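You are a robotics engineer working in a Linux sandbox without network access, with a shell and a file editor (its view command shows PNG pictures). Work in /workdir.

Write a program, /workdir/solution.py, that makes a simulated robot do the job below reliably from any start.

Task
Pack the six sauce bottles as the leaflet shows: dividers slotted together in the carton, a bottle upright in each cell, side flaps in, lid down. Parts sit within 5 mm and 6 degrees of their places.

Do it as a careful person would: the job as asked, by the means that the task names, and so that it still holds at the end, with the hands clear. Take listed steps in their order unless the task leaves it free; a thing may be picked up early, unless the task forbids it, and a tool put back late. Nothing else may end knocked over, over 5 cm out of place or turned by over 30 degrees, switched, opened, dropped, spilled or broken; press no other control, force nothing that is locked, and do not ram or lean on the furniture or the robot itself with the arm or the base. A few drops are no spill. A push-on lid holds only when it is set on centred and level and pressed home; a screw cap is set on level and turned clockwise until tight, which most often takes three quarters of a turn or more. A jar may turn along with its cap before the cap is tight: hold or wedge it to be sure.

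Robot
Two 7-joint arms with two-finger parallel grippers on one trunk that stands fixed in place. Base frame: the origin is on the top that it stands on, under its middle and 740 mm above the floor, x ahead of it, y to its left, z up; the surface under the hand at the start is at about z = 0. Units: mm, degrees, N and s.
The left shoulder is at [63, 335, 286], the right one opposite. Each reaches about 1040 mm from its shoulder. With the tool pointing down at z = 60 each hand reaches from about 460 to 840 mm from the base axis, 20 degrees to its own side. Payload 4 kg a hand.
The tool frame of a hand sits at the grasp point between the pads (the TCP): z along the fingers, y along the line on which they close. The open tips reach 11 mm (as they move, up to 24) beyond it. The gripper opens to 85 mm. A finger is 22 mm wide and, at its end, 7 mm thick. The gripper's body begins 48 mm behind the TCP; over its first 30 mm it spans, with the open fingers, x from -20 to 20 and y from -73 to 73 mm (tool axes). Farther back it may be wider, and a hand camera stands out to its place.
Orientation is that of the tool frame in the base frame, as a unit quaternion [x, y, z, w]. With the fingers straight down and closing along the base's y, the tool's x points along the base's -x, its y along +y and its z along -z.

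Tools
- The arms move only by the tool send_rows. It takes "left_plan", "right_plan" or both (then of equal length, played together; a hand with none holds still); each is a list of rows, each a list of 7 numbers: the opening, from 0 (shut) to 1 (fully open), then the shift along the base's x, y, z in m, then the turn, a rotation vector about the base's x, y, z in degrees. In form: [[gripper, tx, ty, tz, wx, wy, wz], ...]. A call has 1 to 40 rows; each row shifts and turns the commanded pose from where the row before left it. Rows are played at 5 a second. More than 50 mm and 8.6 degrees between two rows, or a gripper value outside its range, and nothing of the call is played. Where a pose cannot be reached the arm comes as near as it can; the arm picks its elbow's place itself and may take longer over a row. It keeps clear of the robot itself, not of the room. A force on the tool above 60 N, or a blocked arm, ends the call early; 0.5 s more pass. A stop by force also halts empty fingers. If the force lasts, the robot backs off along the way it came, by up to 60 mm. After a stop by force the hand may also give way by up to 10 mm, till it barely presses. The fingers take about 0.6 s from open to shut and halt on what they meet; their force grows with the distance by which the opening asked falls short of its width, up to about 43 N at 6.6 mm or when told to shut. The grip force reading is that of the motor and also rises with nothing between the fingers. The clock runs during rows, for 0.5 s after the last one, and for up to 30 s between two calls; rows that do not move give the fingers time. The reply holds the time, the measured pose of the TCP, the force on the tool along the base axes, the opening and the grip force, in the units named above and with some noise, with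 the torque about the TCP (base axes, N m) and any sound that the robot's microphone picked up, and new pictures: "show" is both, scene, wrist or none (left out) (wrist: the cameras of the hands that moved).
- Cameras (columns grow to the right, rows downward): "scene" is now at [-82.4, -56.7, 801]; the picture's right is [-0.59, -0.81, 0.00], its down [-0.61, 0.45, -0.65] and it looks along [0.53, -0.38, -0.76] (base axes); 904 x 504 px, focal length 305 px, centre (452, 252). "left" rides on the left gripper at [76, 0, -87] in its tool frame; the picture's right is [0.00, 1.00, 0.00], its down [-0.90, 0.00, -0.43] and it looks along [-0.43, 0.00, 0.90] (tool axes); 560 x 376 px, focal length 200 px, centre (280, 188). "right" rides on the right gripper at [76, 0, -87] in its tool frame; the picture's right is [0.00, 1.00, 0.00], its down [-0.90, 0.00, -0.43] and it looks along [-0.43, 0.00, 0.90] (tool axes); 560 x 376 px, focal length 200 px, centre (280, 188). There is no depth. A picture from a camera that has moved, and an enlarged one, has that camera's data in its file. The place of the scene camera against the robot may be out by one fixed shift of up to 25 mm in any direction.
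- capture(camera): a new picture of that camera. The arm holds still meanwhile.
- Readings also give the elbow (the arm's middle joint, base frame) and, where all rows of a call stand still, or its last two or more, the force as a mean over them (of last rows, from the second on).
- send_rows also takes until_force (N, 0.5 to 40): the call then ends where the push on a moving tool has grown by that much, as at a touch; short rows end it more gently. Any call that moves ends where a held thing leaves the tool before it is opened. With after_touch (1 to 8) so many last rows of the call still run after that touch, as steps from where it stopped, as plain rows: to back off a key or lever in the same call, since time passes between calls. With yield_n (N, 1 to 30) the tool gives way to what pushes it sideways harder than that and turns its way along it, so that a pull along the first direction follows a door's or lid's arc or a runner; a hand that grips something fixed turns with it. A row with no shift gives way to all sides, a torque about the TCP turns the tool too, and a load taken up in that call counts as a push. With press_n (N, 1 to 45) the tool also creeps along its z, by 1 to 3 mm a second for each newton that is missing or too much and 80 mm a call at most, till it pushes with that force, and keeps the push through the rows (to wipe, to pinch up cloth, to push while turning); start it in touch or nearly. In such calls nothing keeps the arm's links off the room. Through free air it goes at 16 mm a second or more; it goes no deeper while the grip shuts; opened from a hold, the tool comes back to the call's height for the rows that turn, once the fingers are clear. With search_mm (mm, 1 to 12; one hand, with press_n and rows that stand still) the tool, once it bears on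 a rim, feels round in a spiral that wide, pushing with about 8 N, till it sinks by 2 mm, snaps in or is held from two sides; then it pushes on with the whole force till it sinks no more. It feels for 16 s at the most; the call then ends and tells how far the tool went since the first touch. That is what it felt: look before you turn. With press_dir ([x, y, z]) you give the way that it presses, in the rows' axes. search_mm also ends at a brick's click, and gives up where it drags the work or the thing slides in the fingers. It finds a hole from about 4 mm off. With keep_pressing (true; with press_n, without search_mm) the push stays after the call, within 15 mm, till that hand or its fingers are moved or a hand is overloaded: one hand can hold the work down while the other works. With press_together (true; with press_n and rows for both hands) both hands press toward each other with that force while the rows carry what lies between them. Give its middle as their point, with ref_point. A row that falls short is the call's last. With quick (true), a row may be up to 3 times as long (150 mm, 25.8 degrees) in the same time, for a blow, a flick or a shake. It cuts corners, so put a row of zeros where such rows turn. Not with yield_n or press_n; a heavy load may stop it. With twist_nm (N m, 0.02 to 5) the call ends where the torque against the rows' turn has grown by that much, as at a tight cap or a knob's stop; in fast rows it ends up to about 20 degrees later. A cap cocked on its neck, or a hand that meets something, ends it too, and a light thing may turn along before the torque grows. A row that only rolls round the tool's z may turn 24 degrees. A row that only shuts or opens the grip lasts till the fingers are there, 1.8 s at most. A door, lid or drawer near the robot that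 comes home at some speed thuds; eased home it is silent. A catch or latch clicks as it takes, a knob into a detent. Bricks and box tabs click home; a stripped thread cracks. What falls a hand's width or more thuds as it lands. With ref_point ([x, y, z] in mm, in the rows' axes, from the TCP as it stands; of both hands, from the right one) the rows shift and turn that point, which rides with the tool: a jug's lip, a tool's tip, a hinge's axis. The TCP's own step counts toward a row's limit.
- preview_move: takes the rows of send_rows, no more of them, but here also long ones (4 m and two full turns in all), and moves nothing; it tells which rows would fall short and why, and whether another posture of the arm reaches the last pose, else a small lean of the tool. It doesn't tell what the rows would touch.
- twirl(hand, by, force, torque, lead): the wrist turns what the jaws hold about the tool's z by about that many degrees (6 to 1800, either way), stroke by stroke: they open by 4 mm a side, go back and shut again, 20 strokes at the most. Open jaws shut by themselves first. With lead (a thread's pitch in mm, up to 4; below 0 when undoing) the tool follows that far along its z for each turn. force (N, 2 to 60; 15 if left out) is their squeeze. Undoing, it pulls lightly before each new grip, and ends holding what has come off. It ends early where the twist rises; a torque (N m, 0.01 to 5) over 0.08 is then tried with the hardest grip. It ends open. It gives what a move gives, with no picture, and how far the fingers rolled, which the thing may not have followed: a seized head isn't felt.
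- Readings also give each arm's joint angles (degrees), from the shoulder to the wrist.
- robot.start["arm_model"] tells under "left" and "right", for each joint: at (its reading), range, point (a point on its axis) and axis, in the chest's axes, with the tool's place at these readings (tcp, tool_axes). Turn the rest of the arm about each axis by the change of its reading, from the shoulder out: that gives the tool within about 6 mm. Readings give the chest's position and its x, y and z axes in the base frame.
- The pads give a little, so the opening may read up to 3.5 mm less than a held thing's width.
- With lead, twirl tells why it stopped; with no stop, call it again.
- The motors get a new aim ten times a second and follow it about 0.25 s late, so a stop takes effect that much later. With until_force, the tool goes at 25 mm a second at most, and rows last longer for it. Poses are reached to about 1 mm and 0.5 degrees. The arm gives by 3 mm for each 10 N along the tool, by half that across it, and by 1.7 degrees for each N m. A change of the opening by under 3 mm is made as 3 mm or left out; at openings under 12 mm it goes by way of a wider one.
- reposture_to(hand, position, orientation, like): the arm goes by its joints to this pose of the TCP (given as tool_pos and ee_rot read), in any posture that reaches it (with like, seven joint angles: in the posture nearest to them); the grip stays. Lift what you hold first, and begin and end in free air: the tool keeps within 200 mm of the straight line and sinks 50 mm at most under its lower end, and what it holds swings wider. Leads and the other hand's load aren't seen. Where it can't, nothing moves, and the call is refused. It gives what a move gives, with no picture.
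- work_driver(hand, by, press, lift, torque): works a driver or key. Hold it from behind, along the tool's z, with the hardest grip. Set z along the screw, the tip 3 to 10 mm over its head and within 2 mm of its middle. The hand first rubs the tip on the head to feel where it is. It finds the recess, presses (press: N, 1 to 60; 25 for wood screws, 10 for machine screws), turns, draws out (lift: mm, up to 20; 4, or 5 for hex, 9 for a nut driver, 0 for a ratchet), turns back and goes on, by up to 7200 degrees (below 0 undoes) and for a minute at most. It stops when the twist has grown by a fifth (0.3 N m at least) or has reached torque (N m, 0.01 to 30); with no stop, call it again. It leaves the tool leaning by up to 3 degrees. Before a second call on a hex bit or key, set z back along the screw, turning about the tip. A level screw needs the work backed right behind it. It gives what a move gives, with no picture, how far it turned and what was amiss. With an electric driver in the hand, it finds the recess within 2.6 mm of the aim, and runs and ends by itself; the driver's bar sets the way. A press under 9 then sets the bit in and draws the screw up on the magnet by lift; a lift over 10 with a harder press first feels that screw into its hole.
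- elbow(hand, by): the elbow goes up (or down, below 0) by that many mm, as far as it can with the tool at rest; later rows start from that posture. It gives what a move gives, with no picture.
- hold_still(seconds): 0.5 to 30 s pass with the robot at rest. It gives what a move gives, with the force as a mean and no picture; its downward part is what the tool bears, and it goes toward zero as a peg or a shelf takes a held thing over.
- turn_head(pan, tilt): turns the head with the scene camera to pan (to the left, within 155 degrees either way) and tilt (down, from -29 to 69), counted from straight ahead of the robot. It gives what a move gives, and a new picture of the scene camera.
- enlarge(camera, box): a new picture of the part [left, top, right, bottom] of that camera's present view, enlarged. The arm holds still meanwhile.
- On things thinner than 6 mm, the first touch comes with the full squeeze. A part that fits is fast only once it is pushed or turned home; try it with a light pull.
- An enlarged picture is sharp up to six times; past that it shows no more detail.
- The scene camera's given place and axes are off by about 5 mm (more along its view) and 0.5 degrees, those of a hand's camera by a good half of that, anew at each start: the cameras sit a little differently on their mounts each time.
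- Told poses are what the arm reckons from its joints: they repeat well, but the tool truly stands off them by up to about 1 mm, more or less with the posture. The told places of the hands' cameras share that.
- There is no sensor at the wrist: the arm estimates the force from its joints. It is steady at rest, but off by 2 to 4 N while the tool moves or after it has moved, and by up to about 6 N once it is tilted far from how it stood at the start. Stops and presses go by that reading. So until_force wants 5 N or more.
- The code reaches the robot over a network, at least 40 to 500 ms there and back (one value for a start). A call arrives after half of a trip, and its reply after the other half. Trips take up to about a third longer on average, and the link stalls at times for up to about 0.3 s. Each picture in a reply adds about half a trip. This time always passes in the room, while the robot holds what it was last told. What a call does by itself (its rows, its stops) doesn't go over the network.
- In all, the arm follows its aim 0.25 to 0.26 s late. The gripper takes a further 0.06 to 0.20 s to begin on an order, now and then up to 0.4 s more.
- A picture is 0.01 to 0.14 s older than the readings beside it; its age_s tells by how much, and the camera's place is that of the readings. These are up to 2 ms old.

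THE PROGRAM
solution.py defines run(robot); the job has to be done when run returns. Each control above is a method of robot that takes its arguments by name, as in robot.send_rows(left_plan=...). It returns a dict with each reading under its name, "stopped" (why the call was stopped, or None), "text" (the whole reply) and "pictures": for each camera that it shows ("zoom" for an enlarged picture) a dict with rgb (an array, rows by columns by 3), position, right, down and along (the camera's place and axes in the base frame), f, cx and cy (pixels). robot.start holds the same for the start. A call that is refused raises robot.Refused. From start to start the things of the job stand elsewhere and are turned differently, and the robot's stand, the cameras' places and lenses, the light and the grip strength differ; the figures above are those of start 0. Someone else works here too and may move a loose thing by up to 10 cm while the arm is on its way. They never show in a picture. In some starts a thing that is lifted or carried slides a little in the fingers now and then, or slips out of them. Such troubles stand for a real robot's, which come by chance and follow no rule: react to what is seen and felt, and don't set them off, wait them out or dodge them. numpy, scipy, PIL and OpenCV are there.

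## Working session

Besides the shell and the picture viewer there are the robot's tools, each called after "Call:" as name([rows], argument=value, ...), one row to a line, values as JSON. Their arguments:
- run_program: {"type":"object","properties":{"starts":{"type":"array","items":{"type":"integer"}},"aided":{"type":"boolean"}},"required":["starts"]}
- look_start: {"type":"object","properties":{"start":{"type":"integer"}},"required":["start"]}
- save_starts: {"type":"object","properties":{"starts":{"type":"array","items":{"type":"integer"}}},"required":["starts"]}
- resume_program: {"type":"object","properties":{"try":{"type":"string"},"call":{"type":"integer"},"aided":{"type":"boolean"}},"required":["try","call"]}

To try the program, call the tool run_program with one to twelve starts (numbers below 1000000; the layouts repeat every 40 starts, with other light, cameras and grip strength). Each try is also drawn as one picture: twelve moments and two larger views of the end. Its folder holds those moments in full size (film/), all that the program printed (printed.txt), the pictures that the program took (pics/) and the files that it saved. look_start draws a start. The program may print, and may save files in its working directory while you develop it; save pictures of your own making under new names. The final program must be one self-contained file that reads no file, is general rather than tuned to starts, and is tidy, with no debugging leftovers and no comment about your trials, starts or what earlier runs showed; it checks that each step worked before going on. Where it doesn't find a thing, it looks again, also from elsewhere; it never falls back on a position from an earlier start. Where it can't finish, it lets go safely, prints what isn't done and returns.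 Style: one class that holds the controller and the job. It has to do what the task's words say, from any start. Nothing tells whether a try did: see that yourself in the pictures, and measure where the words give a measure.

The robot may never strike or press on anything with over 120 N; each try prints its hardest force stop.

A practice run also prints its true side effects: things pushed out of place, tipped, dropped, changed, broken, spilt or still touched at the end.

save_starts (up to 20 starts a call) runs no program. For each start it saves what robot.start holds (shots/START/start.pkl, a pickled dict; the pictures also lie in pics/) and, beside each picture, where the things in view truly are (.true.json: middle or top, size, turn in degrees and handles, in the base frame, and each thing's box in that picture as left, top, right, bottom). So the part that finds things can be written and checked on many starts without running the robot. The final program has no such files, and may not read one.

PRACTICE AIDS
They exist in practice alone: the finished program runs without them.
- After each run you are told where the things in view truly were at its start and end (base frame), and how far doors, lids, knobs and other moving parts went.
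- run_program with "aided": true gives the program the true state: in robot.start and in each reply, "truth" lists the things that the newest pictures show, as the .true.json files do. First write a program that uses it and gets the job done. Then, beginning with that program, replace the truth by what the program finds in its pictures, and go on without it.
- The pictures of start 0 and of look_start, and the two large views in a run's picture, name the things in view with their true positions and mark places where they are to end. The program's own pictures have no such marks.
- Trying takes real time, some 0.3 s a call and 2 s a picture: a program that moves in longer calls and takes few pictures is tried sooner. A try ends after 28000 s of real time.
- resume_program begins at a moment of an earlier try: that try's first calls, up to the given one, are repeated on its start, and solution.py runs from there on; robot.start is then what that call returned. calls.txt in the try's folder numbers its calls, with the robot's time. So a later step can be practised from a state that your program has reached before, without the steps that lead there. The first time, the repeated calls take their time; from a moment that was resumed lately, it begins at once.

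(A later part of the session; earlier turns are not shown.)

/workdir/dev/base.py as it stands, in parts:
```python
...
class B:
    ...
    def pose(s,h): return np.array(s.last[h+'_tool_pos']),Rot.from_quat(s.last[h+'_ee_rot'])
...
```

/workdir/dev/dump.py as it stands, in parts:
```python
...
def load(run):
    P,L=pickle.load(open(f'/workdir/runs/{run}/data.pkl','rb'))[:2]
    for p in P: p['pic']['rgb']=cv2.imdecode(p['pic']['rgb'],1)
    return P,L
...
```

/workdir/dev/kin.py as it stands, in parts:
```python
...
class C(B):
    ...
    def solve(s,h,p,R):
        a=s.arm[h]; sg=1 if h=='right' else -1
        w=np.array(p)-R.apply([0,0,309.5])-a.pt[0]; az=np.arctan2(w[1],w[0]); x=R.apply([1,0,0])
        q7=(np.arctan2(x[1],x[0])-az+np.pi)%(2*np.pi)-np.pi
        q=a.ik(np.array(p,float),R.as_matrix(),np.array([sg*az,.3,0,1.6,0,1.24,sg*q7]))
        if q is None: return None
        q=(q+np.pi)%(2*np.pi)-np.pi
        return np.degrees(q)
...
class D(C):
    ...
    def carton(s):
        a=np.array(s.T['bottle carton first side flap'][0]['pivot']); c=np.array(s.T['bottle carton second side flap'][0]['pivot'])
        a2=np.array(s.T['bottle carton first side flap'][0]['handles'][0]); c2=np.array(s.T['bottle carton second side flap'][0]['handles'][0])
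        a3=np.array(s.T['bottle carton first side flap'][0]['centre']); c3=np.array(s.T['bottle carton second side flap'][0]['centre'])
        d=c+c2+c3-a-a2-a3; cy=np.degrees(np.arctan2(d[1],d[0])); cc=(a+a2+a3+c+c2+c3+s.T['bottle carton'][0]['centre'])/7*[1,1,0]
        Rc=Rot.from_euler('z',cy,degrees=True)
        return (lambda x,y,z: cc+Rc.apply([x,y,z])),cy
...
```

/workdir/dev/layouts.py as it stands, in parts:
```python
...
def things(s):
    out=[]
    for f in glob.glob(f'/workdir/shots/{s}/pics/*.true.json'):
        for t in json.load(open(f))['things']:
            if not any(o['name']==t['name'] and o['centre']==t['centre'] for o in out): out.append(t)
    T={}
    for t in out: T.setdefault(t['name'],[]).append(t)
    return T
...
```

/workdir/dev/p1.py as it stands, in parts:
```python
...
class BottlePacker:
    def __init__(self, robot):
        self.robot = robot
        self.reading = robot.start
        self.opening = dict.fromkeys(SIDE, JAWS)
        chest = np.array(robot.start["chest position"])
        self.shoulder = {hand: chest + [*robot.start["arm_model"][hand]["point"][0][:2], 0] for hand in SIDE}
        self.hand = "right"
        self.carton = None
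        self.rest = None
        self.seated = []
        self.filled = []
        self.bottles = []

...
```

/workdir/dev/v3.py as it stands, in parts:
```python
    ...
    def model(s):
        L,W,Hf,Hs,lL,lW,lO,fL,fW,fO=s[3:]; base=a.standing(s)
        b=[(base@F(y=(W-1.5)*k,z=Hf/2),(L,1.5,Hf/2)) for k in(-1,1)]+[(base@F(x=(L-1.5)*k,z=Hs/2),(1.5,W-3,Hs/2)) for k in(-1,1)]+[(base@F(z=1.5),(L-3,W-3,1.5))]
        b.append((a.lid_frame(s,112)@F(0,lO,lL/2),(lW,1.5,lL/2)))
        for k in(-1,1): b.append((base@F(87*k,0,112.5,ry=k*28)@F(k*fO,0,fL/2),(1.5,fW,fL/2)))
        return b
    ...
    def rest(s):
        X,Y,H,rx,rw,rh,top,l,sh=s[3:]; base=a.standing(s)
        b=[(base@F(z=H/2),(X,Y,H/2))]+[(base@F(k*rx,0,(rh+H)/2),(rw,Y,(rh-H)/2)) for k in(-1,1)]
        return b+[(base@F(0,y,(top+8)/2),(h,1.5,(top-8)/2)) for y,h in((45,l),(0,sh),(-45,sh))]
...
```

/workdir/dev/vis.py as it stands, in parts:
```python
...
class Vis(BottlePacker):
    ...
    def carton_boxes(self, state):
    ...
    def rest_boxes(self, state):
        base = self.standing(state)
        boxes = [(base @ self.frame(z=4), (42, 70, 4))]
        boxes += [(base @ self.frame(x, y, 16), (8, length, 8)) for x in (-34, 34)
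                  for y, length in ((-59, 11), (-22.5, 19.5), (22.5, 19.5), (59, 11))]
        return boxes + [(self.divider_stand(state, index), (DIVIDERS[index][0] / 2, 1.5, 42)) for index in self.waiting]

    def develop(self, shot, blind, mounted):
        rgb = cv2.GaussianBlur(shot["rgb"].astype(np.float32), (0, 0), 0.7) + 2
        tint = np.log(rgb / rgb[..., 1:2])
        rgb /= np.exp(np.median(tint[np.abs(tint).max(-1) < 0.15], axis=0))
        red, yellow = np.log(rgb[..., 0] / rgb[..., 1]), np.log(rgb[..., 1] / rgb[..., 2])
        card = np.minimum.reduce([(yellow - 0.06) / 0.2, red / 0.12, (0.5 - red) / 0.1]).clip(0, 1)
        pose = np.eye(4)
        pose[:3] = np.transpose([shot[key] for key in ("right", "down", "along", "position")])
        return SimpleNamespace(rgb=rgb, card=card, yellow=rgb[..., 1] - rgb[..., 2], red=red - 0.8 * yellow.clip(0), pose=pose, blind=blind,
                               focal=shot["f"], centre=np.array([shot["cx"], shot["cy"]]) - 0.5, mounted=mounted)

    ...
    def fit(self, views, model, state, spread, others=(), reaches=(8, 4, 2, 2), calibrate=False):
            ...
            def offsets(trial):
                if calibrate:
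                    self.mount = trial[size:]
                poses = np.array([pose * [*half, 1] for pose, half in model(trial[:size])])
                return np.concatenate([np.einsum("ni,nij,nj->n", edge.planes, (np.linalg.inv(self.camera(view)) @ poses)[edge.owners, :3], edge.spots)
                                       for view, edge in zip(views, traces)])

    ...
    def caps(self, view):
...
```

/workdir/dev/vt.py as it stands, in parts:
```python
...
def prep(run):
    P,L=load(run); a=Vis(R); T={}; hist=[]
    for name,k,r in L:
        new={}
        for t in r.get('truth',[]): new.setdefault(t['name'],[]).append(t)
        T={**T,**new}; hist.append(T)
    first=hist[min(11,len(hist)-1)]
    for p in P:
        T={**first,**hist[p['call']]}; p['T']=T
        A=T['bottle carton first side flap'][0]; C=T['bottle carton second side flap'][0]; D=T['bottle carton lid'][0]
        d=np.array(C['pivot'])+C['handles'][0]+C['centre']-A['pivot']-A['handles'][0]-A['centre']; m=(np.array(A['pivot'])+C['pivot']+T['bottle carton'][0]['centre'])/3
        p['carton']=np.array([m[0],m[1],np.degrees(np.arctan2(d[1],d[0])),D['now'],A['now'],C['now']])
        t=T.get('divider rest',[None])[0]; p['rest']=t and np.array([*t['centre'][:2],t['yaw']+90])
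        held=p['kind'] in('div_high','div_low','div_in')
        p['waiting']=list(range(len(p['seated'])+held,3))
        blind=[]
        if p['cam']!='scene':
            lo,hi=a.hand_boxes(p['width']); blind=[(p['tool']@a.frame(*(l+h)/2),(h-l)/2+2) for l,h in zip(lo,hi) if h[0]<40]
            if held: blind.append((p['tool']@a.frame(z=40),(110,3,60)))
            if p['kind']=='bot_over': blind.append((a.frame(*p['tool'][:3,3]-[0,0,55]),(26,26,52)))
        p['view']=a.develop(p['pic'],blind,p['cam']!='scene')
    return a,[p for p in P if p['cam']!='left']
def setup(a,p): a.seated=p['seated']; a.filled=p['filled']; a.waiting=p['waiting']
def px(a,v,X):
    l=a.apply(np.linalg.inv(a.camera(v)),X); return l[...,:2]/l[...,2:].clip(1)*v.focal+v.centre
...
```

View /workdir/dev/o.png

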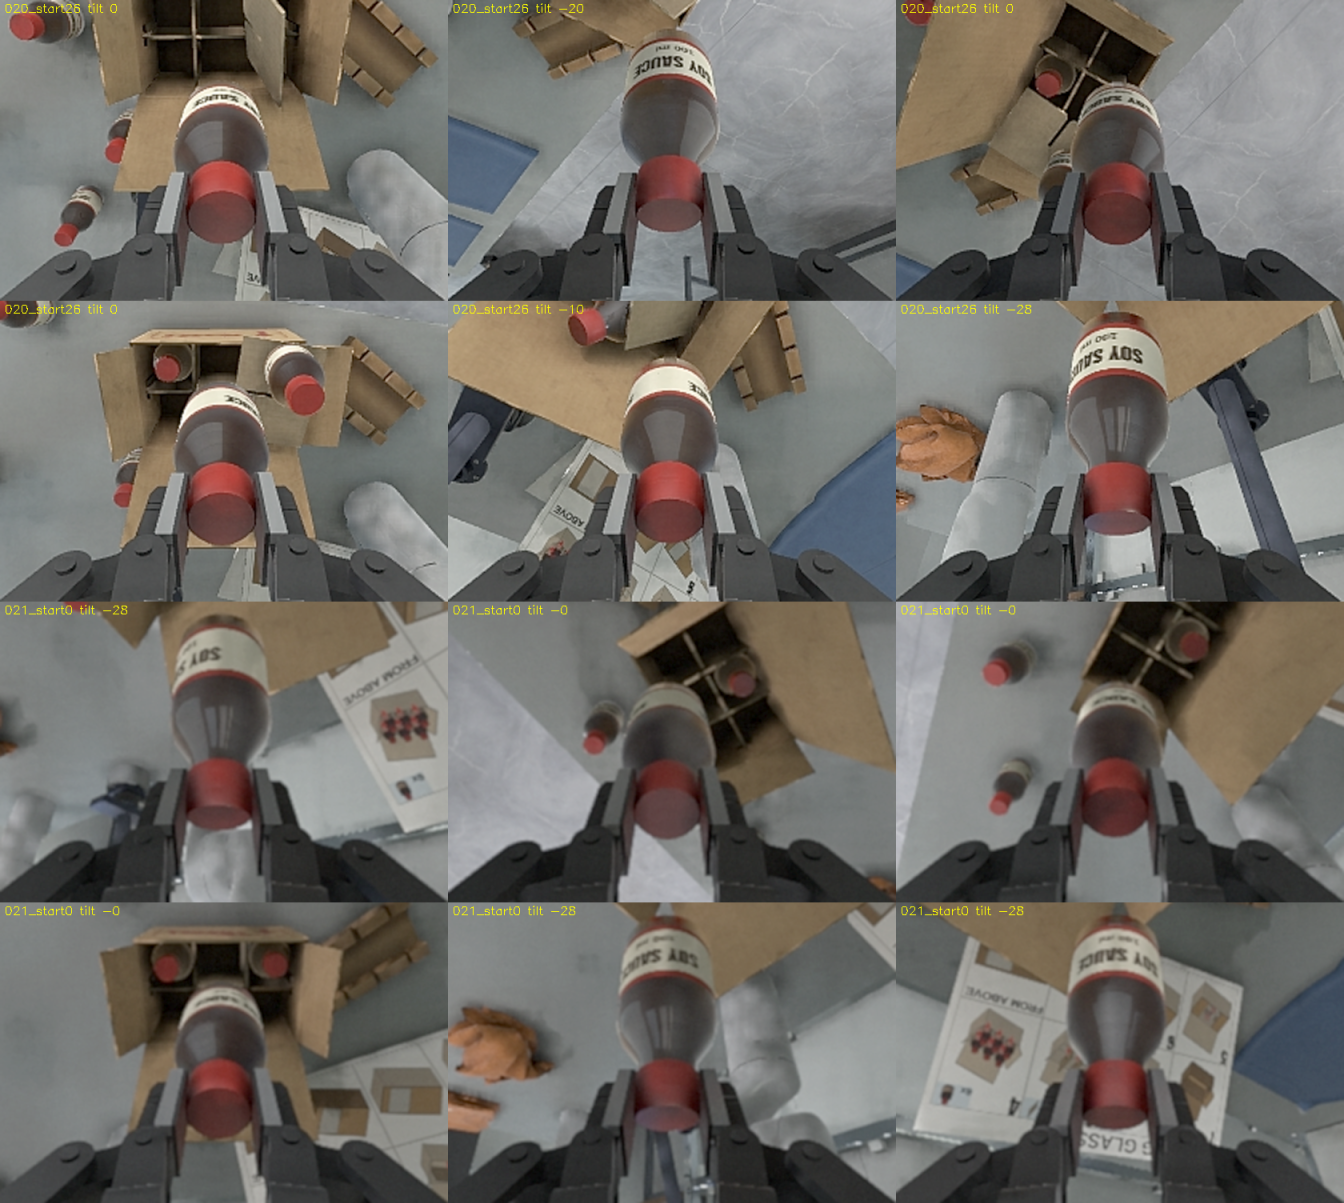

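```bash
cd /workdir && grep -h REACH runs/021_*/log.txt | cut -c1-200 | head -8; OMP_NUM_THREADS=1 python3 - <<'E'
import sys,pickle,re
for run in ('021_start6','021_start19'):
    L=pickle.load(open(f'runs/{run}/data.pkl','rb'))[1]
    n0=[n for n,(a,k,r) in enumerate(L) if 'out of reach' in r.get('text','')][0]
    for n in range(n0-14,n0+1):
        name,k,r=L[n]
        if 'right_tool_pos' in r and len(k.get('right_plan',[]))>8: print(n,r['right_tool_pos'],r['right_joint angles'],len(k['right_plan']))
    print(L[n0][2]['text'][:420])
L=pickle.load(open(f'runs/021_start0/data.pkl','rb'))[1]
print([ (round(r['right_joint angles'][1]),round(r['right_joint angles'][2])) for a,k,r in L[:60] if 'right_tool_pos' in r])
E
```

```text
  !! call 149 375.0 send_rows None None REACH [299.5, -129.6, 338.4] [46.3, 49.4, -23.4, 33.5, -3.6, 117.7, -50.5]
  !! call 151 376.5 send_rows None None REACH [297.5, -129.7, 336.2] [46.7, 49.3, -23.6, 34.1, -2.9, 117.3, -48.4]
  !! call 110 204.5 send_rows None None REACH [278.2, -72.9, 124.7] [175.2, -50.6, 95.1, 123.7, 57.5, 65.6, -65.1]
  !! call 159 303.8 send_rows None None REACH [566.9, -274.8, 288.4] [175.4, -52.6, 122.7, 51.8, 53.9, 117.6, 26.4]
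98 [370.0, -321.8, 357.8] [94.3, -16.0, 75.4, 99.1, 15.7, 85.0, 29.3] 11
101 [368.9, -321.4, 113.7] [133.8, -30.3, 119.7, 128.9, 40.5, 42.9, 7.6] 28
105 [276.1, -73.4, 273.7] [165.5, -13.7, 106.0, 108.1, 14.3, 68.7, -19.4] 11
t: 204.5
left_tool_pos: [278.2, 641.6, 499.7]
left_ee_rot: [0.888, 0.46, -0.001, 0.0]
left_wrist_force: [-1.0, -0.2, 0.5]
left_moment: [0.1, -0.3, 0.14]
left_width: 85.1
left_gripper_force: 0.0
left_joint angles: [-54.3, 11.9, 1.3, 57.3, -0.3, 110.9, 0.7]
left_elbow: [105.8, 404.2, 697.9]
right_tool_pos: [278.2, -72.9, 124.7]
right_ee_rot: [0.924, 0.382, 0.0, -0.002]
right_wrist_force: [0.5, 0.3, 2.3]
right_moment: [
136 [248.6, -155.7, 112.0] [41.5, 13.9, -0.7, 136.3, -0.3, 29.8, 155.4] 28
140 [249.1, -600.6, 501.3] [-17.3, 4.4, 44.1, 67.1, -3.9, 109.6, 4.9] 35
t: 375.0
left_tool_pos: [299.5, -129.6, 338.4]
left_ee_rot: [0.963, -0.131, -0.235, -0.027]
left_wrist_force: [0.1, -0.5, -1.3]
left_moment: [0.34, 0.0, -0.1]
left_width: 26.4
left_gripper_force: 22.4
left_joint angles: [46.3, 49.4, -23.4, 33.5, -3.6, 117.7, -50.5]
left_elbow: [284.1, 103.8, 560.9]
left hand out of reach, approached as far as the arm can: row 12 (row 12: joint 6 at its end (1 is at the shoulder); sho
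[(5, 22), (5, 22), (5, 22), (5, 22), (12, -2), (13, -24), (12, -2), (12, 19), (8, 23), (1, 18), (8, 15), (33, 28), (38, 27), (41, 25), (43, 24), (43, 24), (41, 26), (6, 52), (11, 51), (15, 47), (19, 51), (30, 41), (30, 40), (10, 53), (34, 62), (40, 57), (44, 55), (47, 53), (47, 53), (44, 55), (10, 32), (14, 31), (16, 25), (20, 31), (30, 25), (30, 25), (12, 31), (28, 64), (35, 58)]
```

```bash
cd /workdir && cat > dev/v7.py <<'E'
from vt import *
res={}
for run in sorted(glob.glob('runs/02[01]_*'))[int(sys.argv[1])::2]:
    if run.endswith('start1') or run.endswith('26'): continue
    a,P=prep(run[5:]); C=[p for p in P if p['kind']=='calib']; setup(a,C[0])
    a.fit([p['view'] for p in P if p['kind'] in('calib','survey') and p['cam']!='scene'],a.carton_boxes,C[0]['carton'],[20,20,10,10,10,10],a.rest_boxes(C[0]['rest']),(12,8,4,2,2),True)
    out={}
    for i,p in enumerate(P):
        k=p['kind']
        if k in('bot_high','bot_low','bot_after'):
            ref=p['tool'][:2,3]
            b=min([np.array(t['centre'][:2]) for t in p['T']['sauce bottle']],key=lambda c:np.linalg.norm(c-ref))
            c=a.caps(p['view'])
            if not c: out.setdefault(k,[]).append('none'); continue
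            s,r=min(c,key=lambda c:np.linalg.norm(c[0]-b)); out.setdefault(k,[]).append('%.1f/%.2f'%(np.linalg.norm(s-b),r))
        if k=='rest_low':
            setup(a,p); s,q=a.fit([p['view']],a.rest_boxes,p['rest'],[3,3,2],a.carton_boxes(p['carton'])); out.setdefault(k,[]).append('%.2f(%d)'%(q,a.dbg[0][0].expected))
    print(run[9:],' | '.join(k[4:]+' '+' '.join(v) for k,v in out.items()))
E
export OMP_NUM_THREADS=1; (python3 dev/v7.py 0 > /tmp/a 2>&1 & python3 dev/v7.py 1 > /tmp/b 2>&1; wait); cat /tmp/a /tmp/b
```

```text
start10 _low 0.92(207) 0.87(145) 0.86(139) | high 2.0/1.07 1.9/1.10 1.2/1.17 1.5/1.08 1.1/1.13 1.9/1.08 | low 2.7/1.00 1.8/1.01 1.0/1.06 1.6/1.01 1.4/1.02 1.8/1.01 | after 3.9/1.02 4.0/0.99 0.8/1.01 3.6/1.02 4.4/1.02 3.2/0.92
start31 _low 0.80(204) 0.62(150) 0.82(119) | high 2.2/1.12 2.1/1.22 1.7/1.25 1.1/1.19 1.5/1.10 1.5/1.21 | low 2.4/1.02 1.5/1.08 1.6/1.07 0.9/1.08 1.1/1.01 1.2/1.04 | after 2.3/1.17 5.5/1.14 3.6/1.14 5.0/1.12 2.1/1.11 3.8/0.92
start19 _low 0.83(214) 0.80(143) 0.79(79) | high 1.1/1.19 1.9/1.12 1.9/1.14 2.1/1.18 | low 0.8/1.07 1.1/1.04 1.5/1.04 1.6/1.06 | after 2.6/0.93 2.0/0.98 2.6/1.06 2.9/1.01
start3 _low 0.85(193) 0.85(153) 0.86(135) | high 2.9/0.90 1.3/1.02 1.5/1.13 1.1/1.17 0.7/1.06 1.2/1.07 | low 11.5/0.57 2.4/0.93 1.8/1.03 1.4/1.05 2.0/1.01 2.1/1.03 | after 2.3/1.09 4.5/1.19 3.6/1.09 3.7/1.07 2.8/1.10 2.4/1.05
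start6 _low 0.83(223) 0.83(275) 0.80(132) | high 3.4/1.13 1.7/1.25 2.8/1.23 1.2/1.11 2.0/1.17 2.0/1.21 | low 3.6/1.03 1.3/1.11 2.1/1.12 1.5/1.06 2.7/1.03 3.2/1.05 | after 3.2/1.24 3.8/1.10 5.0/1.09 3.4/1.09 3.0/1.05
start7 _low 0.89(247) 0.87(163) 0.87(148) | high 1.6/1.10 1.1/1.12 0.6/1.18 1.4/1.13 1.4/1.06 2.4/1.05 | low 2.0/1.02 0.6/1.03 0.9/1.04 1.1/1.05 2.0/0.99 2.9/0.97 | after 2.2/1.07 2.4/1.06 5.2/1.07 2.9/0.98 2.0/1.06 3.0/1.09
start9 _low 0.87(223) 0.86(237) 0.90(192) | high 0.9/1.16 1.7/1.14 1.4/1.15 1.3/1.16 1.1/1.07 1.8/1.11 | low 0.9/1.05 2.4/1.04 1.4/1.06 1.7/1.04 1.9/0.99 2.3/1.02 | after 4.3/1.14 2.1/1.09 4.4/1.10 4.5/1.13 1.6/1.08 2.6/1.07
start0 _low 0.82(231) 0.61(149) 0.55(139) | high 2.1/1.00 1.0/1.26 1.3/1.22 1.7/1.17 1.3/1.12 1.2/1.11 | low 3.2/0.92 0.8/1.13 1.5/1.09 1.6/1.07 1.6/1.05 2.1/1.02 | after 1.9/1.12 4.6/1.06 4.0/1.13 3.4/1.10 2.3/1.11 1.5/1.08
start16 _low 0.88(240) 0.85(286)
start2 _low 0.87(222) 0.79(158) 0.71(168) | high 2.4/1.12 2.1/1.11 2.4/1.17 2.4/1.19 1.3/1.07 1.6/1.04 | low 3.1/1.00 2.0/1.03 2.0/1.05 1.7/1.06 2.4/0.99 1.6/0.97 | after 1.7/1.07 3.1/1.21 3.5/1.07 2.9/1.01 2.5/1.07 2.6/1.22
start5 _low 0.89(238) 0.76(155) 0.83(147)
start66 _low 0.91(216) 0.93(177)
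start8 _low 0.93(246) 0.89(154)
```

```bash
cd /workdir && cat > dev/v8.py <<'E'
from vt import *
res=[]
for run in sorted(glob.glob('runs/02[01]_*'))[int(sys.argv[1])::2]:
    if run.endswith('start1') or run.endswith('26'): continue
    a,P=prep(run[5:]); C=[p for p in P if p['kind']=='calib']; setup(a,C[0])
    if not any(p['kind']=='bot_low' for p in P): continue
    a.fit([p['view'] for p in P if p['kind'] in('calib','survey') and p['cam']!='scene'],a.carton_boxes,C[0]['carton'],[20,20,10,10,10,10],a.rest_boxes(C[0]['rest']),(12,8,4,2,2),True)
    for i,p in enumerate(P):
        k=p['kind']
        if k in('bot_high','bot_low','bot_over'):
            b=min([np.array(t['centre']) for t in p['T']['sauce bottle']],key=lambda c:np.linalg.norm(c[:2]-p['tool'][:2,3]))
            res.append((run[9:],k,p['view'],a.mount.copy(),p['tool'],b))
pickle.dump(res,open('/tmp/caps%s.pkl'%sys.argv[1],'wb'))
E
export OMP_NUM_THREADS=1; (python3 dev/v8.py 0 > /tmp/a 2>&1 & python3 dev/v8.py 1 > /tmp/b 2>&1; wait); cat /tmp/a /tmp/b
cat > dev/v9.py <<'E'
from vt import *
res=pickle.load(open('/tmp/caps0.pkl','rb'))+pickle.load(open('/tmp/caps1.pkl','rb'))
a=Vis(R); out={}; ims=[]
for run,k,v,m,tool,b in res:
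    if k=='bot_over': continue
    a.mount=m
    s,r=min(a.caps(v),key=lambda c:np.linalg.norm(c[0]-b[:2])); d=b[:2]-v.pose[:2,3]; d/=np.linalg.norm(d); e=s-b[:2]
    if r>.8: out.setdefault((k,run),[]).append([e@d,e@[-d[1],d[0]]])
    if k=='bot_low':
        u=px(a,v,[*b[:2],90]).astype(int); c=v.rgb[u[1]-40:u[1]+30,u[0]-35:u[0]+35].clip(0,255).astype('u1'); m=(v.red[u[1]-40:u[1]+30,u[0]-35:u[0]+35]*300).clip(0,255).astype('u1')
        if c.shape==(70,70,3): ims.append(np.hstack([c,np.dstack([m]*3)]))
for k,v in sorted(out.items()): print(k,np.mean(v,0),np.std(v,0))
ims=ims[::2][:24]
cv2.imwrite('dev/o.png',cv2.resize(np.vstack([np.hstack(ims[i:i+4]) for i in range(0,24,4)]),None,fx=2,fy=2)[...,::-1])
E
python3 dev/v9.py
```

```text
('bot_high', 'start0') [-1.3  0.1] [0.4 0.5]
('bot_high', 'start10') [-1.5 -0.4] [0.4 0.4]
('bot_high', 'start19') [-1.6 -0.4] [0.4 0.5]
('bot_high', 'start2') [-2.  -0.1] [0.4 0.2]
('bot_high', 'start3') [-1.4  0.1] [0.7 0.4]
('bot_high', 'start31') [-1.6 -0.1] [0.4 0.3]
('bot_high', 'start6') [-2.1 -0.1] [0.7 0.6]
('bot_high', 'start7') [-1.4  0.1] [0.5 0.2]
('bot_high', 'start9') [-1.3 -0.2] [0.3 0.3]
('bot_low', 'start0') [-1.7  0.5] [0.8 0.3]
('bot_low', 'start10') [-1.7 -0.2] [0.5 0.3]
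('bot_low', 'start19') [-1.2 -0. ] [0.4 0.3]
('bot_low', 'start2') [-2.1  0.2] [0.5 0.2]
('bot_low', 'start3') [-1.9  0.3] [0.4 0.2]
('bot_low', 'start31') [-1.4 -0.1] [0.5 0.2]
('bot_low', 'start6') [-2.4  0.1] [0.8 0.4]
('bot_low', 'start7') [-1.6 -0.1] [0.8 0.1]
('bot_low', 'start9') [-1.7 -0.4] [0.5 0.5]
```

View /workdir/dev/o.png

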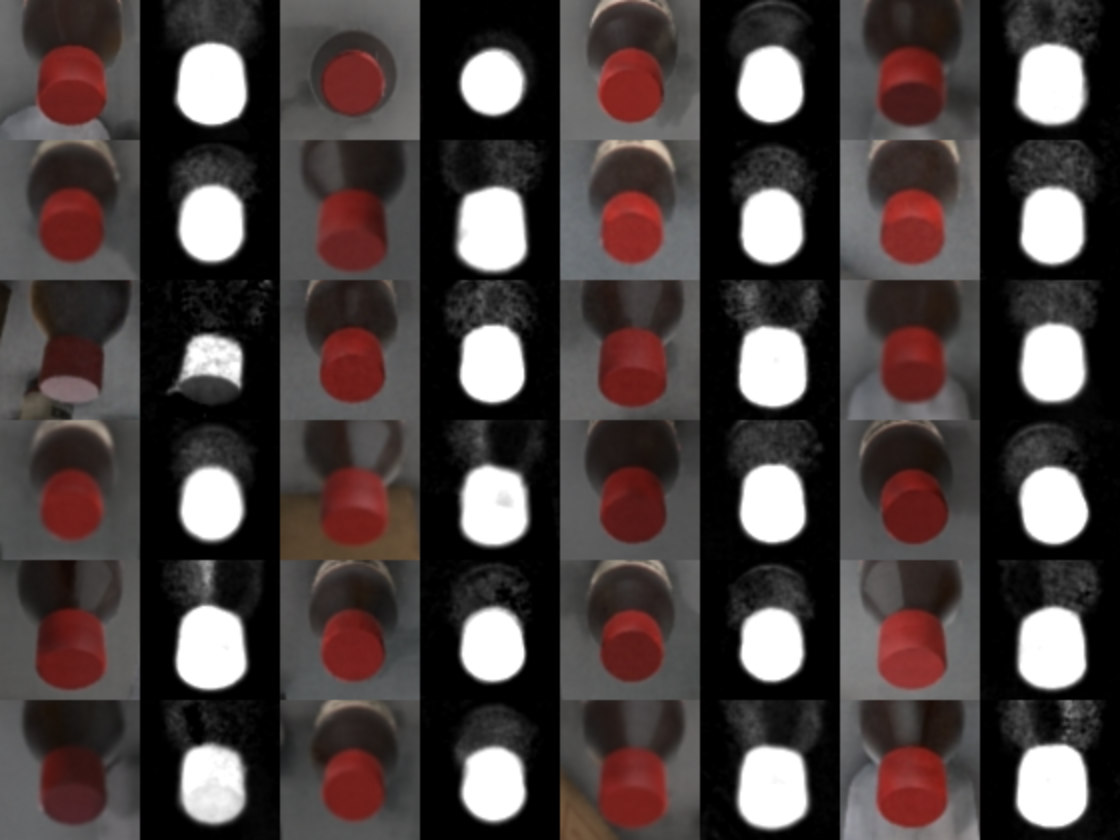

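```bash
cd /workdir && cat > dev/p2.py <<'E'
"""Packs six sauce bottles into a carton: dividers, bottles, side flaps, lid.

The right arm does the work and its hand camera does the seeing; the left arm is parked.
Lengths are in mm and angles in degrees. A pose is a 4 x 4 matrix in the base frame, a box is
(pose of its middle, half sizes), and a grasp is the tool's pose in the frame of a part's foot.
The carton's state is (x, y, yaw, lid, first flap, second flap), with the lid on its +y side.
The rest's state is (x, y, yaw, lengthwise offset of the next divider).
"""
import itertools
from types import SimpleNamespace

import cv2
import numpy as np
from scipy.spatial.transform import Rotation

UPPER_ARM, FOREARM, WRIST = 421.0, 314.0, 309.5
JAWS, TIP, PAD = 85.0, 24.0, 12.0  # full opening; finger tips and pad middles beyond the TCP
JOINT_LOW = np.array([-170, -100, 20, -150, 10, -200])  # all joints but the third, which is planned at 0
JOINT_HIGH = np.array([95, 120, 144, 150, 113, 200])
DOWN = np.diag([1.0, -1.0, -1.0, 1.0])
CRUISE = 250.0  # height that clears the open lid
CELLS = [(-58, 29), (58, 29), (0, 29), (-58, -29), (58, -29), (0, -29)]
DIVIDERS = [SimpleNamespace(half=84.5, slot=45, seat=(0, 0, 3, 0), grips=(0, -52, 52)),
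            SimpleNamespace(half=55.5, slot=0, seat=(-29, 0, 3, 90), grips=(-20, 20, -30, 30, -39, 39)),
            SimpleNamespace(half=55.5, slot=-45, seat=(29, 0, 3, 90), grips=(-20, 20, -30, 30, -39, 39))]
CARTON_SPREAD = (20, 20, 10, 10, 10, 10)
REST_SPREAD = (20, 20, 10, 2)
SEATED = 16.0  # a part may have slid this far down the fingers when it meets the carton's floor


class BottlePacker:
    def __init__(self, robot):
        self.robot = robot
        self.reading = robot.start
        self.shoulder, self.left_shoulder = (
            np.add(robot.start["chest position"], [*robot.start["arm_model"][hand]["point"][0][:2], 0])
            for hand in ("right", "left"))
        self.opening = JAWS
        self.mount = np.zeros(6)
        self.carton = np.array([0.0, 0.0, 0.0, 112.0, 118.0, 118.0])
        self.rest = None
        self.bottles = []
        self.seated = 0
        self.filled = []
        self.load = None
        self.setbacks = 0

    # ------------------------------------------------------------------ shapes

    @staticmethod
    def frame(x=0, y=0, z=0, rz=0, ry=0, rx=0):
        (cz, cy, cx), (sz, sy, sx) = np.cos(np.radians([rz, ry, rx])), np.sin(np.radians([rz, ry, rx]))
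        return np.array([[cz * cy, cz * sy * sx - sz * cx, cz * sy * cx + sz * sx, x],
                         [sz * cy, sz * sy * sx + cz * cx, sz * sy * cx - cz * sx, y],
                         [-sy, cy * sx, cy * cx, z],
                         [0, 0, 0, 1]])

    @staticmethod
    def apply(pose, points):
        return np.asarray(points) @ pose[:3, :3].T + pose[:3, 3]

    def above(self, pose, height):
        return self.frame(z=height) @ pose

    def standing(self, state):
        return self.frame(state[0], state[1], 0, state[2])

    def pivoted(self, grasp, tilt):
        return grasp @ self.frame(z=PAD, ry=tilt) @ self.frame(z=-PAD)

    def lid_frame(self, state, angle):
        return self.standing(state) @ self.frame(0, 58, 115.5, rx=90 - angle)

    def carton_boxes(self, state):
        base = self.standing(state)
        boxes = [(base @ self.frame(z=1.5), (87, 58, 1.5))]
        boxes += [(base @ self.frame(y=58 * side, z=57), (88.5, 1.5, 57)) for side in (-1, 1)]
        boxes += [(base @ self.frame(x=87 * side, z=55.5), (1.5, 56.5, 55.5)) for side in (-1, 1)]
        boxes.append((self.lid_frame(state, state[3]) @ self.frame(0, 0.5, 58), (88.2, 1.5, 58.4)))
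        for side, angle in zip((-1, 1), state[4:]):
            flap = base @ self.frame(87 * side, 0, 112.5, ry=side * (angle - 90))
            boxes.append((flap @ self.frame(z=22.5), (1.5, 54.2, 23)))
        return boxes

    def divider_stand(self, state, index):
        return self.standing(state) @ self.frame(state[3] * (index == self.seated), DIVIDERS[index].slot, 8)

    def divider_boxes(self, foot, index):
        return [(foot @ self.frame(z=42), (DIVIDERS[index].half, 1.5, 42))]

    def rest_boxes(self, state):
        base = self.standing(state)
        boxes = [(base @ self.frame(z=4), (42, 70, 4))]
        boxes += [(base @ self.frame(x, y, 16), (8, length, 8)) for x in (-34, 34)
                  for y, length in ((-59, 11), (-22.5, 19.5), (22.5, 19.5), (59, 11))]
        for index in range(self.seated + bool(self.load), len(DIVIDERS)):
            boxes += self.divider_boxes(self.divider_stand(state, index), index)
        return boxes

    def bottle_boxes(self, foot):
        return [(foot @ self.frame(z=35), (22, 22, 35)), (foot @ self.frame(z=87), (12, 12, 17))]

    def loose_boxes(self, without=None):
        return [box for spot in self.bottles if spot is not without for box in self.bottle_boxes(self.frame(*spot))]

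    @staticmethod
    def hand_spans(width):
        """Low and high corners, in the tool frame, of boxes round the fingers, palm, camera, wrist and links."""
        half = width / 2
        spans = [(-11, 11, half + 7, -14, 24), (-7.5, 7.5, half + 13, -17, 17), (-14, 14, half + 16, -38, -15),
                 (-20, 20, half + 18, -85, -38), (-54, 97, 15, -130, -80), (-38, 38, 38, -130, -88),
                 (-42, 77, 46, -175, -130), (-42, 42, 42, -350, -175)]
        knuckle = 62 + half / 4
        spans += [(-12, 12, np.interp(z, (-92, -76, -62, -22), (42, knuckle, knuckle, half + 31)), z - 4, z + 4)
                  for z in range(-88, -23, 8)]
        spans = np.array(spans)
        return spans[:, [0, 2, 3]] * [1, -1, 1], spans[:, [1, 2, 4]]

    def cloud(self, boxes, spacing):
        clouds = []
        for pose, half in boxes:
            step = max(spacing, min(half) / 2)
            axes = [np.linspace(-size, size, int(2 * size / step) + 2) if size > 4 else [0.0] for size in half]
            clouds.append(self.apply(pose, np.stack(np.meshgrid(*axes), -1).reshape(-1, 3)))
        return np.concatenate(clouds)

    def obstacles(self, without=None):
        """Points of all that the hand has to keep off: carton, contents, loose bottles, mast and arm bases."""
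        base = self.standing(self.carton)
        boxes = self.carton_boxes(self.carton) + self.loose_boxes(without)
        for index in range(self.seated):
            boxes += self.divider_boxes(base @ self.frame(*DIVIDERS[index].seat), index)
        for cell in self.filled:
            boxes += self.bottle_boxes(base @ self.frame(*cell, 3))
        boxes += [(self.frame(z=105), (85, 32, 15)), (self.frame(z=115, ry=-14) @ self.frame(z=250), (32, 32, 250))]
        angle, height = np.mgrid[0:6.2:0.4, 60:700:25].reshape(2, -1)
        columns = [np.c_[x + 72 * np.cos(angle), y + 72 * np.sin(angle), height]
                   for x, y, _ in (self.shoulder, self.left_shoulder)]
        cloud = np.concatenate([self.cloud(boxes, 7), *columns])
        return cloud[cloud[:, 2] > 55]

    # ------------------------------------------------------------------ seeing

    def look(self):
        """A white-balanced picture of the hand camera, its colour layers and what the hand hides in it."""
        shot = self.robot.capture(camera="right")["pictures"]["right"]
        rgb = cv2.GaussianBlur(shot["rgb"].astype(np.float32), (0, 0), 0.7) + 2
        tint = np.log(rgb / rgb[..., 1:2]).reshape(-1, 3)
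        cast = np.abs(tint).max(1)
        rgb /= np.exp(np.median(tint[cast <= max(0.15, np.percentile(cast, 5))], axis=0))
        red, yellow = np.log(rgb[..., 0] / rgb[..., 1]), np.log(rgb[..., 1] / rgb[..., 2])
        pose = np.eye(4)
        pose[:3] = np.transpose([shot[key] for key in ("right", "down", "along", "position")])
        blind = [(self.tool() @ self.frame(*(low + high) / 2), (high - low) / 2 + 2)
                 for low, high in zip(*self.hand_spans(self.width())) if high[0] < 40]
        if self.load:
            foot = self.tool() @ np.linalg.inv(self.load.grasp)
            blind += [(foot @ middle, np.add(half, (14, 3, 10))) for middle, half in self.load.boxes]
        return SimpleNamespace(
            rgb=rgb, card=np.minimum.reduce([(yellow - 0.06) / 0.2, red / 0.12, (0.5 - red) / 0.1]).clip(0, 1),
            yellow=rgb[..., 1] - rgb[..., 2], red=red - 0.8 * yellow.clip(0),
            pose=pose, blind=blind, focal=shot["f"], centre=np.array([shot["cx"], shot["cy"]]) - 0.5)

    def camera(self, view):
        return view.pose @ self.frame(*self.mount)

    def sample(self, view, layer, points):
        """The layer's values where a two-dimensional array of points shows; NaN outside the picture."""
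        local = self.apply(np.linalg.inv(self.camera(view)), points)
        pixels = local[..., :2] / local[..., 2:].clip(1) * view.focal + view.centre
        return cv2.remap(layer, pixels.clip(-9, 9999).astype(np.float32), None, cv2.INTER_LINEAR,
                         borderValue=(np.nan,) * 3)

    @staticmethod
    def covered(eye, points, boxes):
        """Whether the rays from the eye through the points meet a box."""
        hit = np.zeros(points.shape[:-1], bool)
        for pose, half in boxes:
            origin, ray = (eye - pose[:3, 3]) @ pose[:3, :3], (points - eye) @ pose[:3, :3] + 1e-9
            middle, spread = -origin / ray, np.abs(half / ray)
            hit |= (middle + spread).min(-1) > (middle - spread).max(-1).clip(0)
        return hit

    def outline(self, eye, boxes):
        """Points on the boxes' silhouettes: box number, place in the unit box, place in the room, outward normal."""
        edges = []
        for owner, (pose, half) in enumerate(boxes):
            origin = (eye - pose[:3, 3]) @ pose[:3, :3]
            for axis, first, second in itertools.product(range(3), (-1, 1), (-1, 1)):
                signs = np.roll([0, first, second], axis)
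                if (signs * origin > half).sum() == 1:
                    count = int(half[axis] / 2) + 1
                    spots = signs + np.outer((np.arange(count) * 2 + 1) / count - 1, np.eye(3)[axis])
                    normal = np.cross(np.eye(3)[axis], signs * half - origin)
                    normal *= np.sign(normal @ (signs * half)) / np.linalg.norm(normal)
                    edges.append(([owner] * count, np.c_[spots, np.ones(count)], self.apply(pose, spots * half),
                                  [pose[:3, :3] @ normal] * count))
        return [np.concatenate(column) for column in zip(*edges)]

    def trace(self, view, boxes, others, reach):
        """Seeks the border of the card colour within so many pixels of the boxes' free outline."""
        camera = self.camera(view)
        eye = camera[:3, 3]
        owners, spots, points, normals = self.outline(eye, boxes)
        pixel = ((points - eye) @ camera[:3, 2]).clip(1)[:, None] / view.focal
        outward = pixel * normals
        free = ~self.covered(eye, points + np.multiply.outer([0.3, 1.5, 3], outward), boxes + others).any(0)
        free &= ~self.covered(eye, points + np.multiply.outer([-4, 0, 4], outward), view.blind).any(0)
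        steps = np.arange(-reach - 4, reach + 4.1, 0.5)
        lines = points[:, None] + steps[:, None] * outward[:, None]
        card, yellow = self.sample(view, view.card, lines), self.sample(view, view.yellow, lines)
        free &= np.isfinite(card[:, np.abs(steps) <= 4]).all(1)
        steps = steps[4:-4]
        gate = np.nan_to_num(card[:, 2:-6] - card[:, 8:]).clip(0)
        drop = np.nan_to_num(yellow[:, 3:-5] - yellow[:, 5:-3]).clip(0)
        peak = np.argmax(gate ** 2 * drop ** 0.5 * np.exp(-(steps / reach) ** 2 / 2), axis=1)
        weight = drop ** 4 * (np.abs(steps - steps[peak, None]) <= 1.5) + 1e-9
        found = free & (gate[np.arange(len(peak)), peak] > 0.35)
        return SimpleNamespace(owners=owners[found], spots=spots[found], expected=free.sum(),
                               planes=(normals @ camera[:3, :3] / pixel)[found],
                               offset=(weight @ steps / weight.sum(1))[found])

    def fit(self, views, model, state, spread, others, reaches=(8, 4, 2, 2), calibrate=False):
        """Moves a model onto the card borders in the views. Gives its state and the share of its outline that fits.

        With calibrate, the camera's place on the hand is fitted as well.
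        """
        size = len(state)
        start = np.r_[state, self.mount] if calibrate else np.array(state, float)
        spread = np.r_[spread, [3] * 3, [0.4] * 3] if calibrate else np.array(spread, float)

        def offsets(trial, traces):
            if calibrate:
                self.mount = trial[size:]
            poses = np.array([pose * [*half, 1] for pose, half in model(trial[:size])])
            return np.concatenate([
                np.einsum("ni,nij,nj->n", edge.planes, (np.linalg.inv(self.camera(view)) @ poses)[edge.owners, :3],
                          edge.spots) for view, edge in zip(views, traces)])

        values = start
        for reach in reaches:
            traces = [self.trace(view, model(values[:size]), others, reach) for view in views]
            slopes = np.transpose([offsets(values + step, traces) for step in np.eye(len(values)) * 0.01]) / 0.01
            seen = np.concatenate([edge.offset for edge in traces])
            change = np.zeros(len(values))
            for scale in np.geomspace(reach, 0.5, 6):
                weighted = slopes.T / (1 + ((seen - slopes @ change) / scale) ** 2) / 2
                change = np.linalg.solve(weighted @ slopes + np.diag(spread ** -2),
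                                         weighted @ seen - (values - start) / spread ** 2)
            values = values + change
            misses = np.abs(seen - offsets(values, traces))
        return values[:size], (misses < 1.2).sum() / (sum(edge.expected for edge in traces) + 10)

    def search(self, views, model, shape, spread, others):
        """Finds a card model anywhere in reach: votes of the card colour give guesses, their fits decide."""
        step = 10
        floor = np.mgrid[-450:900:step, -900:1000:step, :1].T[0] + [*self.shoulder[:2], 0]
        core = [(pose, np.maximum(np.subtract(half, 6), 1)) for pose, half in model([0, 0, 0, *shape])]
        inside = self.cloud(core, 30)
        cards = []
        for view in views:
            pixels = np.indices(view.card.shape[::-1]).T
            rays = np.dstack([pixels - view.centre, np.full(view.card.shape, view.focal)])
            hidden = self.covered(view.pose[:3, 3], self.apply(view.pose, rays), view.blind + others)
            cards.append(np.where(hidden, np.float32("nan"), view.card))
        layers = []
        for height in range(0, int(inside[:, 2].max()) + step, step):
            votes = np.ma.masked_invalid([self.sample(view, card, floor + [0, 0, height])
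                                          for view, card in zip(views, cards)])
            layers.append((votes.mean(0) + votes.min(0)).filled(0.5) / 2)
        guesses = []
        for yaw in range(0, 360, 10):
            cells = np.rint(self.apply(self.frame(rz=yaw), inside) / step).astype(int)
            score = sum(np.roll(layers[z], (-y, -x), (0, 1)) for x, y, z in cells) / len(cells)
            peaks = score == cv2.dilate(score, np.ones((5, 5)))
            peaks &= (score > 0.27) & (np.linalg.norm(floor - [*self.shoulder[:2], 0], axis=-1) < 760)
            guesses += [(value, [*spot[:2], yaw, *shape]) for value, spot in zip(score[peaks], floor[peaks])]
        fits = [self.fit(views, model, guess, spread, others, (8, 4, 2)) for _, guess in sorted(guesses)[-24:]]
        return max(fits, key=lambda fit: fit[1], default=(None, 0))

    def caps(self, view):
        """Where the red patches of a view would stand as bottle caps, and their sizes as a share of a cap's."""
        camera = self.camera(view)
        mask = cv2.morphologyEx((view.red > 0.3).astype(np.uint8), cv2.MORPH_OPEN, np.ones((3, 3)))
        count, labels = cv2.connectedComponents(mask)
        found = []
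        for label in range(1, count):
            pixels = np.argwhere(labels == label)[:, ::-1]
            rays = np.c_[(pixels - view.centre) / view.focal, np.ones(len(pixels))]
            lengths = np.linalg.norm(rays, axis=1)
            ray = camera[:3, :3] @ (lengths ** -4 @ rays)
            ray /= np.linalg.norm(ray)
            if ray[2] < -0.3 and pixels.min() > 0 and (pixels.max(0) + 1 < labels.shape[::-1]).all():
                distance = (92.5 - camera[2, 3]) / ray[2]
                area = (lengths ** -3).sum() * (distance / view.focal) ** 2
                size = area / (547 * -ray[2] + 555 * np.hypot(*ray[:2]))
                if 0.35 < size < 1.7:
                    found.append((camera[:2, 3] + distance * ray[:2], size))
        return found

    def find_bottles(self, views):
        """Keeps the caps on which at least two views agree, as packed or as loose bottles."""
        sightings = np.reshape([spot for view in views for spot, _ in self.caps(view)], (-1, 2))
        loose = []
        while len(sightings):
            near = np.linalg.norm(sightings - sightings[:, None], axis=-1) < 10
            group = sightings[near[near.sum(1).argmax()]]
            if len(group) < 2:
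                break
            spot = np.median(group, axis=0)
            sightings = sightings[np.linalg.norm(sightings - spot, axis=1) > 35]
            local = (spot - self.carton[:2]) @ self.standing(self.carton)[:2, :2]
            if (np.abs(local) > (88, 58)).any():
                loose.append(spot)
            elif self.seated == len(DIVIDERS):
                self.filled += [cell for cell in self.free_cells() if np.linalg.norm(local - cell) < 10]
        self.bottles = loose[:self.bottles_due()]

    def free_cells(self):
        return [cell for cell in CELLS if cell not in self.filled]

    def bottles_due(self):
        return len(self.free_cells()) - (bool(self.load) and self.seated == len(DIVIDERS))

    def confirm(self, support, needed, thing):
        """Each setback has been followed by a new survey, so it takes less to confirm what that found."""
        if support < max(needed - 0.1 * self.setbacks, 0.35):
            raise RuntimeError(f"{thing} is not where it was")

    def see_carton(self):
        view = self.look()
        others = self.rest_boxes(self.rest) + self.loose_boxes()
        state, support = self.fit([view], self.carton_boxes, self.carton, CARTON_SPREAD, others, (12, 6, 3, 2))
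        self.confirm(support, 0.62, "the carton")
        self.carton = state
        return view

    def see_hinges(self, views):
        """Fits the carton anew, trying the whole range of each of its hinges."""
        others = self.rest_boxes(self.rest) + self.loose_boxes()
        for hinge in (3, 4, 5):
            trials = [np.r_[self.carton[:hinge], angle, self.carton[hinge + 1:]]
                      for angle in (self.carton[hinge], 30, 60, 90, 115, 140, 165)]
            fits = [self.fit(views, self.carton_boxes, trial, CARTON_SPREAD, others, (10, 4, 2)) for trial in trials]
            state, support = max(fits, key=lambda fit: fit[1])
            self.carton = state if support > fits[0][1] + 0.02 else fits[0][0]

    def see_rest(self, views):
        others = self.carton_boxes(self.carton) + self.loose_boxes()
        state, _ = self.fit(views, self.rest_boxes, self.rest, REST_SPREAD, others)
        self.confirm(self.fit(views[-1:], self.rest_boxes, state, REST_SPREAD, others, (2,))[1], 0.5, "the rest")
        self.rest = state

    def see_cap(self, spot, within):
        """The place of the cap near the spot; the spot itself where the cap shows only in part."""
        for seen, size in self.caps(self.look()):
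            if np.linalg.norm(seen - spot) < within:
                return seen if 0.85 < size < 1.35 else spot
        raise RuntimeError("a bottle is not where it should be")

    def see_slip(self, view):
        """How far the held bottle has swung and slid in the fingers since the picture of its grip."""
        profile = [(3, 104), (10, 104), (13.2, 100), (13.2, 84), (11, 78), (23.5, 55), (23.5, 32), (23.5, 10)]
        radius, height = (np.interp(np.arange(0, 7, 0.1), range(8), column) for column in zip(*profile))
        skin = np.array([np.c_[radius * np.cos(angle), radius * np.sin(angle), height]
                         for angle in np.linspace(-0.7, 0.7, 9)])

        def colours(picture, tool, grasp):
            return np.sqrt(self.sample(picture, picture.rgb, self.apply(tool @ np.linalg.inv(grasp), skin))).ravel()

        first_view, first_tool, grasp = self.load.gripped
        before = colours(first_view, first_tool, grasp)
        trials = [self.frame(z=slide) @ self.pivoted(grasp, tilt) for tilt in range(-18, 19) for slide in range(13)]
        likeness = [np.corrcoef(before, colours(view, self.tool(), trial))[0, 1] for trial in trials]
        unchanged = np.corrcoef(before, colours(view, self.tool(), self.load.grasp))[0, 1]
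        return trials[np.argmax(likeness)] if max(likeness) > unchanged + 0.05 else self.load.grasp

    def circle_carton(self):
        radial = np.degrees(np.arctan2(*(self.carton[:2] - self.shoulder[:2])[::-1]))
        views = []
        for heading in (-110, 0, 110):
            poses = [self.frame(*self.carton[:2], 114, radial + heading + turn) @ DOWN @ self.frame(ry=tilt)
                     @ self.frame(-34, 0, -170 - self.hanging())
                     for turn, tilt in itertools.product((0, 20, -20, 40, -40, 90, -90, 180), (0, 10, -10, 20, -20))]
            self.travel(max(poses, key=lambda pose: min(self.slack([pose]), 1)))
            views.append(self.look())
        return views

    def survey(self):
        """Finds the carton, the rest and the bottles; while one is missing, it looks from further places."""
        views = []
        for azimuths, turn, out in ((range(80, -60, -27), 90, 380), (range(-100, 80, 35), 0, 340),
                                    (range(70, -70, -27), -90, 460)):
            for azimuth in azimuths:
                self.travel(self.station(azimuth, turn, out), opening=0 if self.load else JAWS)
                views.append(self.look())
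            state, support = self.search(views, self.carton_boxes, self.carton[3:], CARTON_SPREAD, [])
            missing = "the carton" if support < 0.5 else None
            if missing:
                continue
            self.carton = state
            views += self.circle_carton()
            self.carton, _ = self.fit(views, self.carton_boxes, state, CARTON_SPREAD, [], (12, 8, 4, 2, 2), True)
            self.find_bottles(views)
            if self.seated + bool(self.load) < len(DIVIDERS):
                others = self.carton_boxes(self.carton) + self.loose_boxes()
                state, support = self.search(views, self.rest_boxes, [0], REST_SPREAD, others)
                missing = "the next divider" if support < 0.5 else None
                if missing:
                    continue
                self.rest = state
            self.see_hinges(views[-3:])
            if len(self.bottles) == self.bottles_due():
                break
        if missing:
            raise RuntimeError(f"{missing} is nowhere to be seen")

    # ------------------------------------------------------------------ planning

    def posture(self, poses):
        """Joint angles for tool poses, with the elbow straight above the line from shoulder to wrist."""
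        wrist = poses[..., :3, 3] - WRIST * poses[..., :3, 2] - self.shoulder
        azimuth = np.arctan2(wrist[..., 1], wrist[..., 0])
        bend = ((wrist ** 2).sum(-1) - UPPER_ARM ** 2 - FOREARM ** 2) / (2 * UPPER_ARM * FOREARM)
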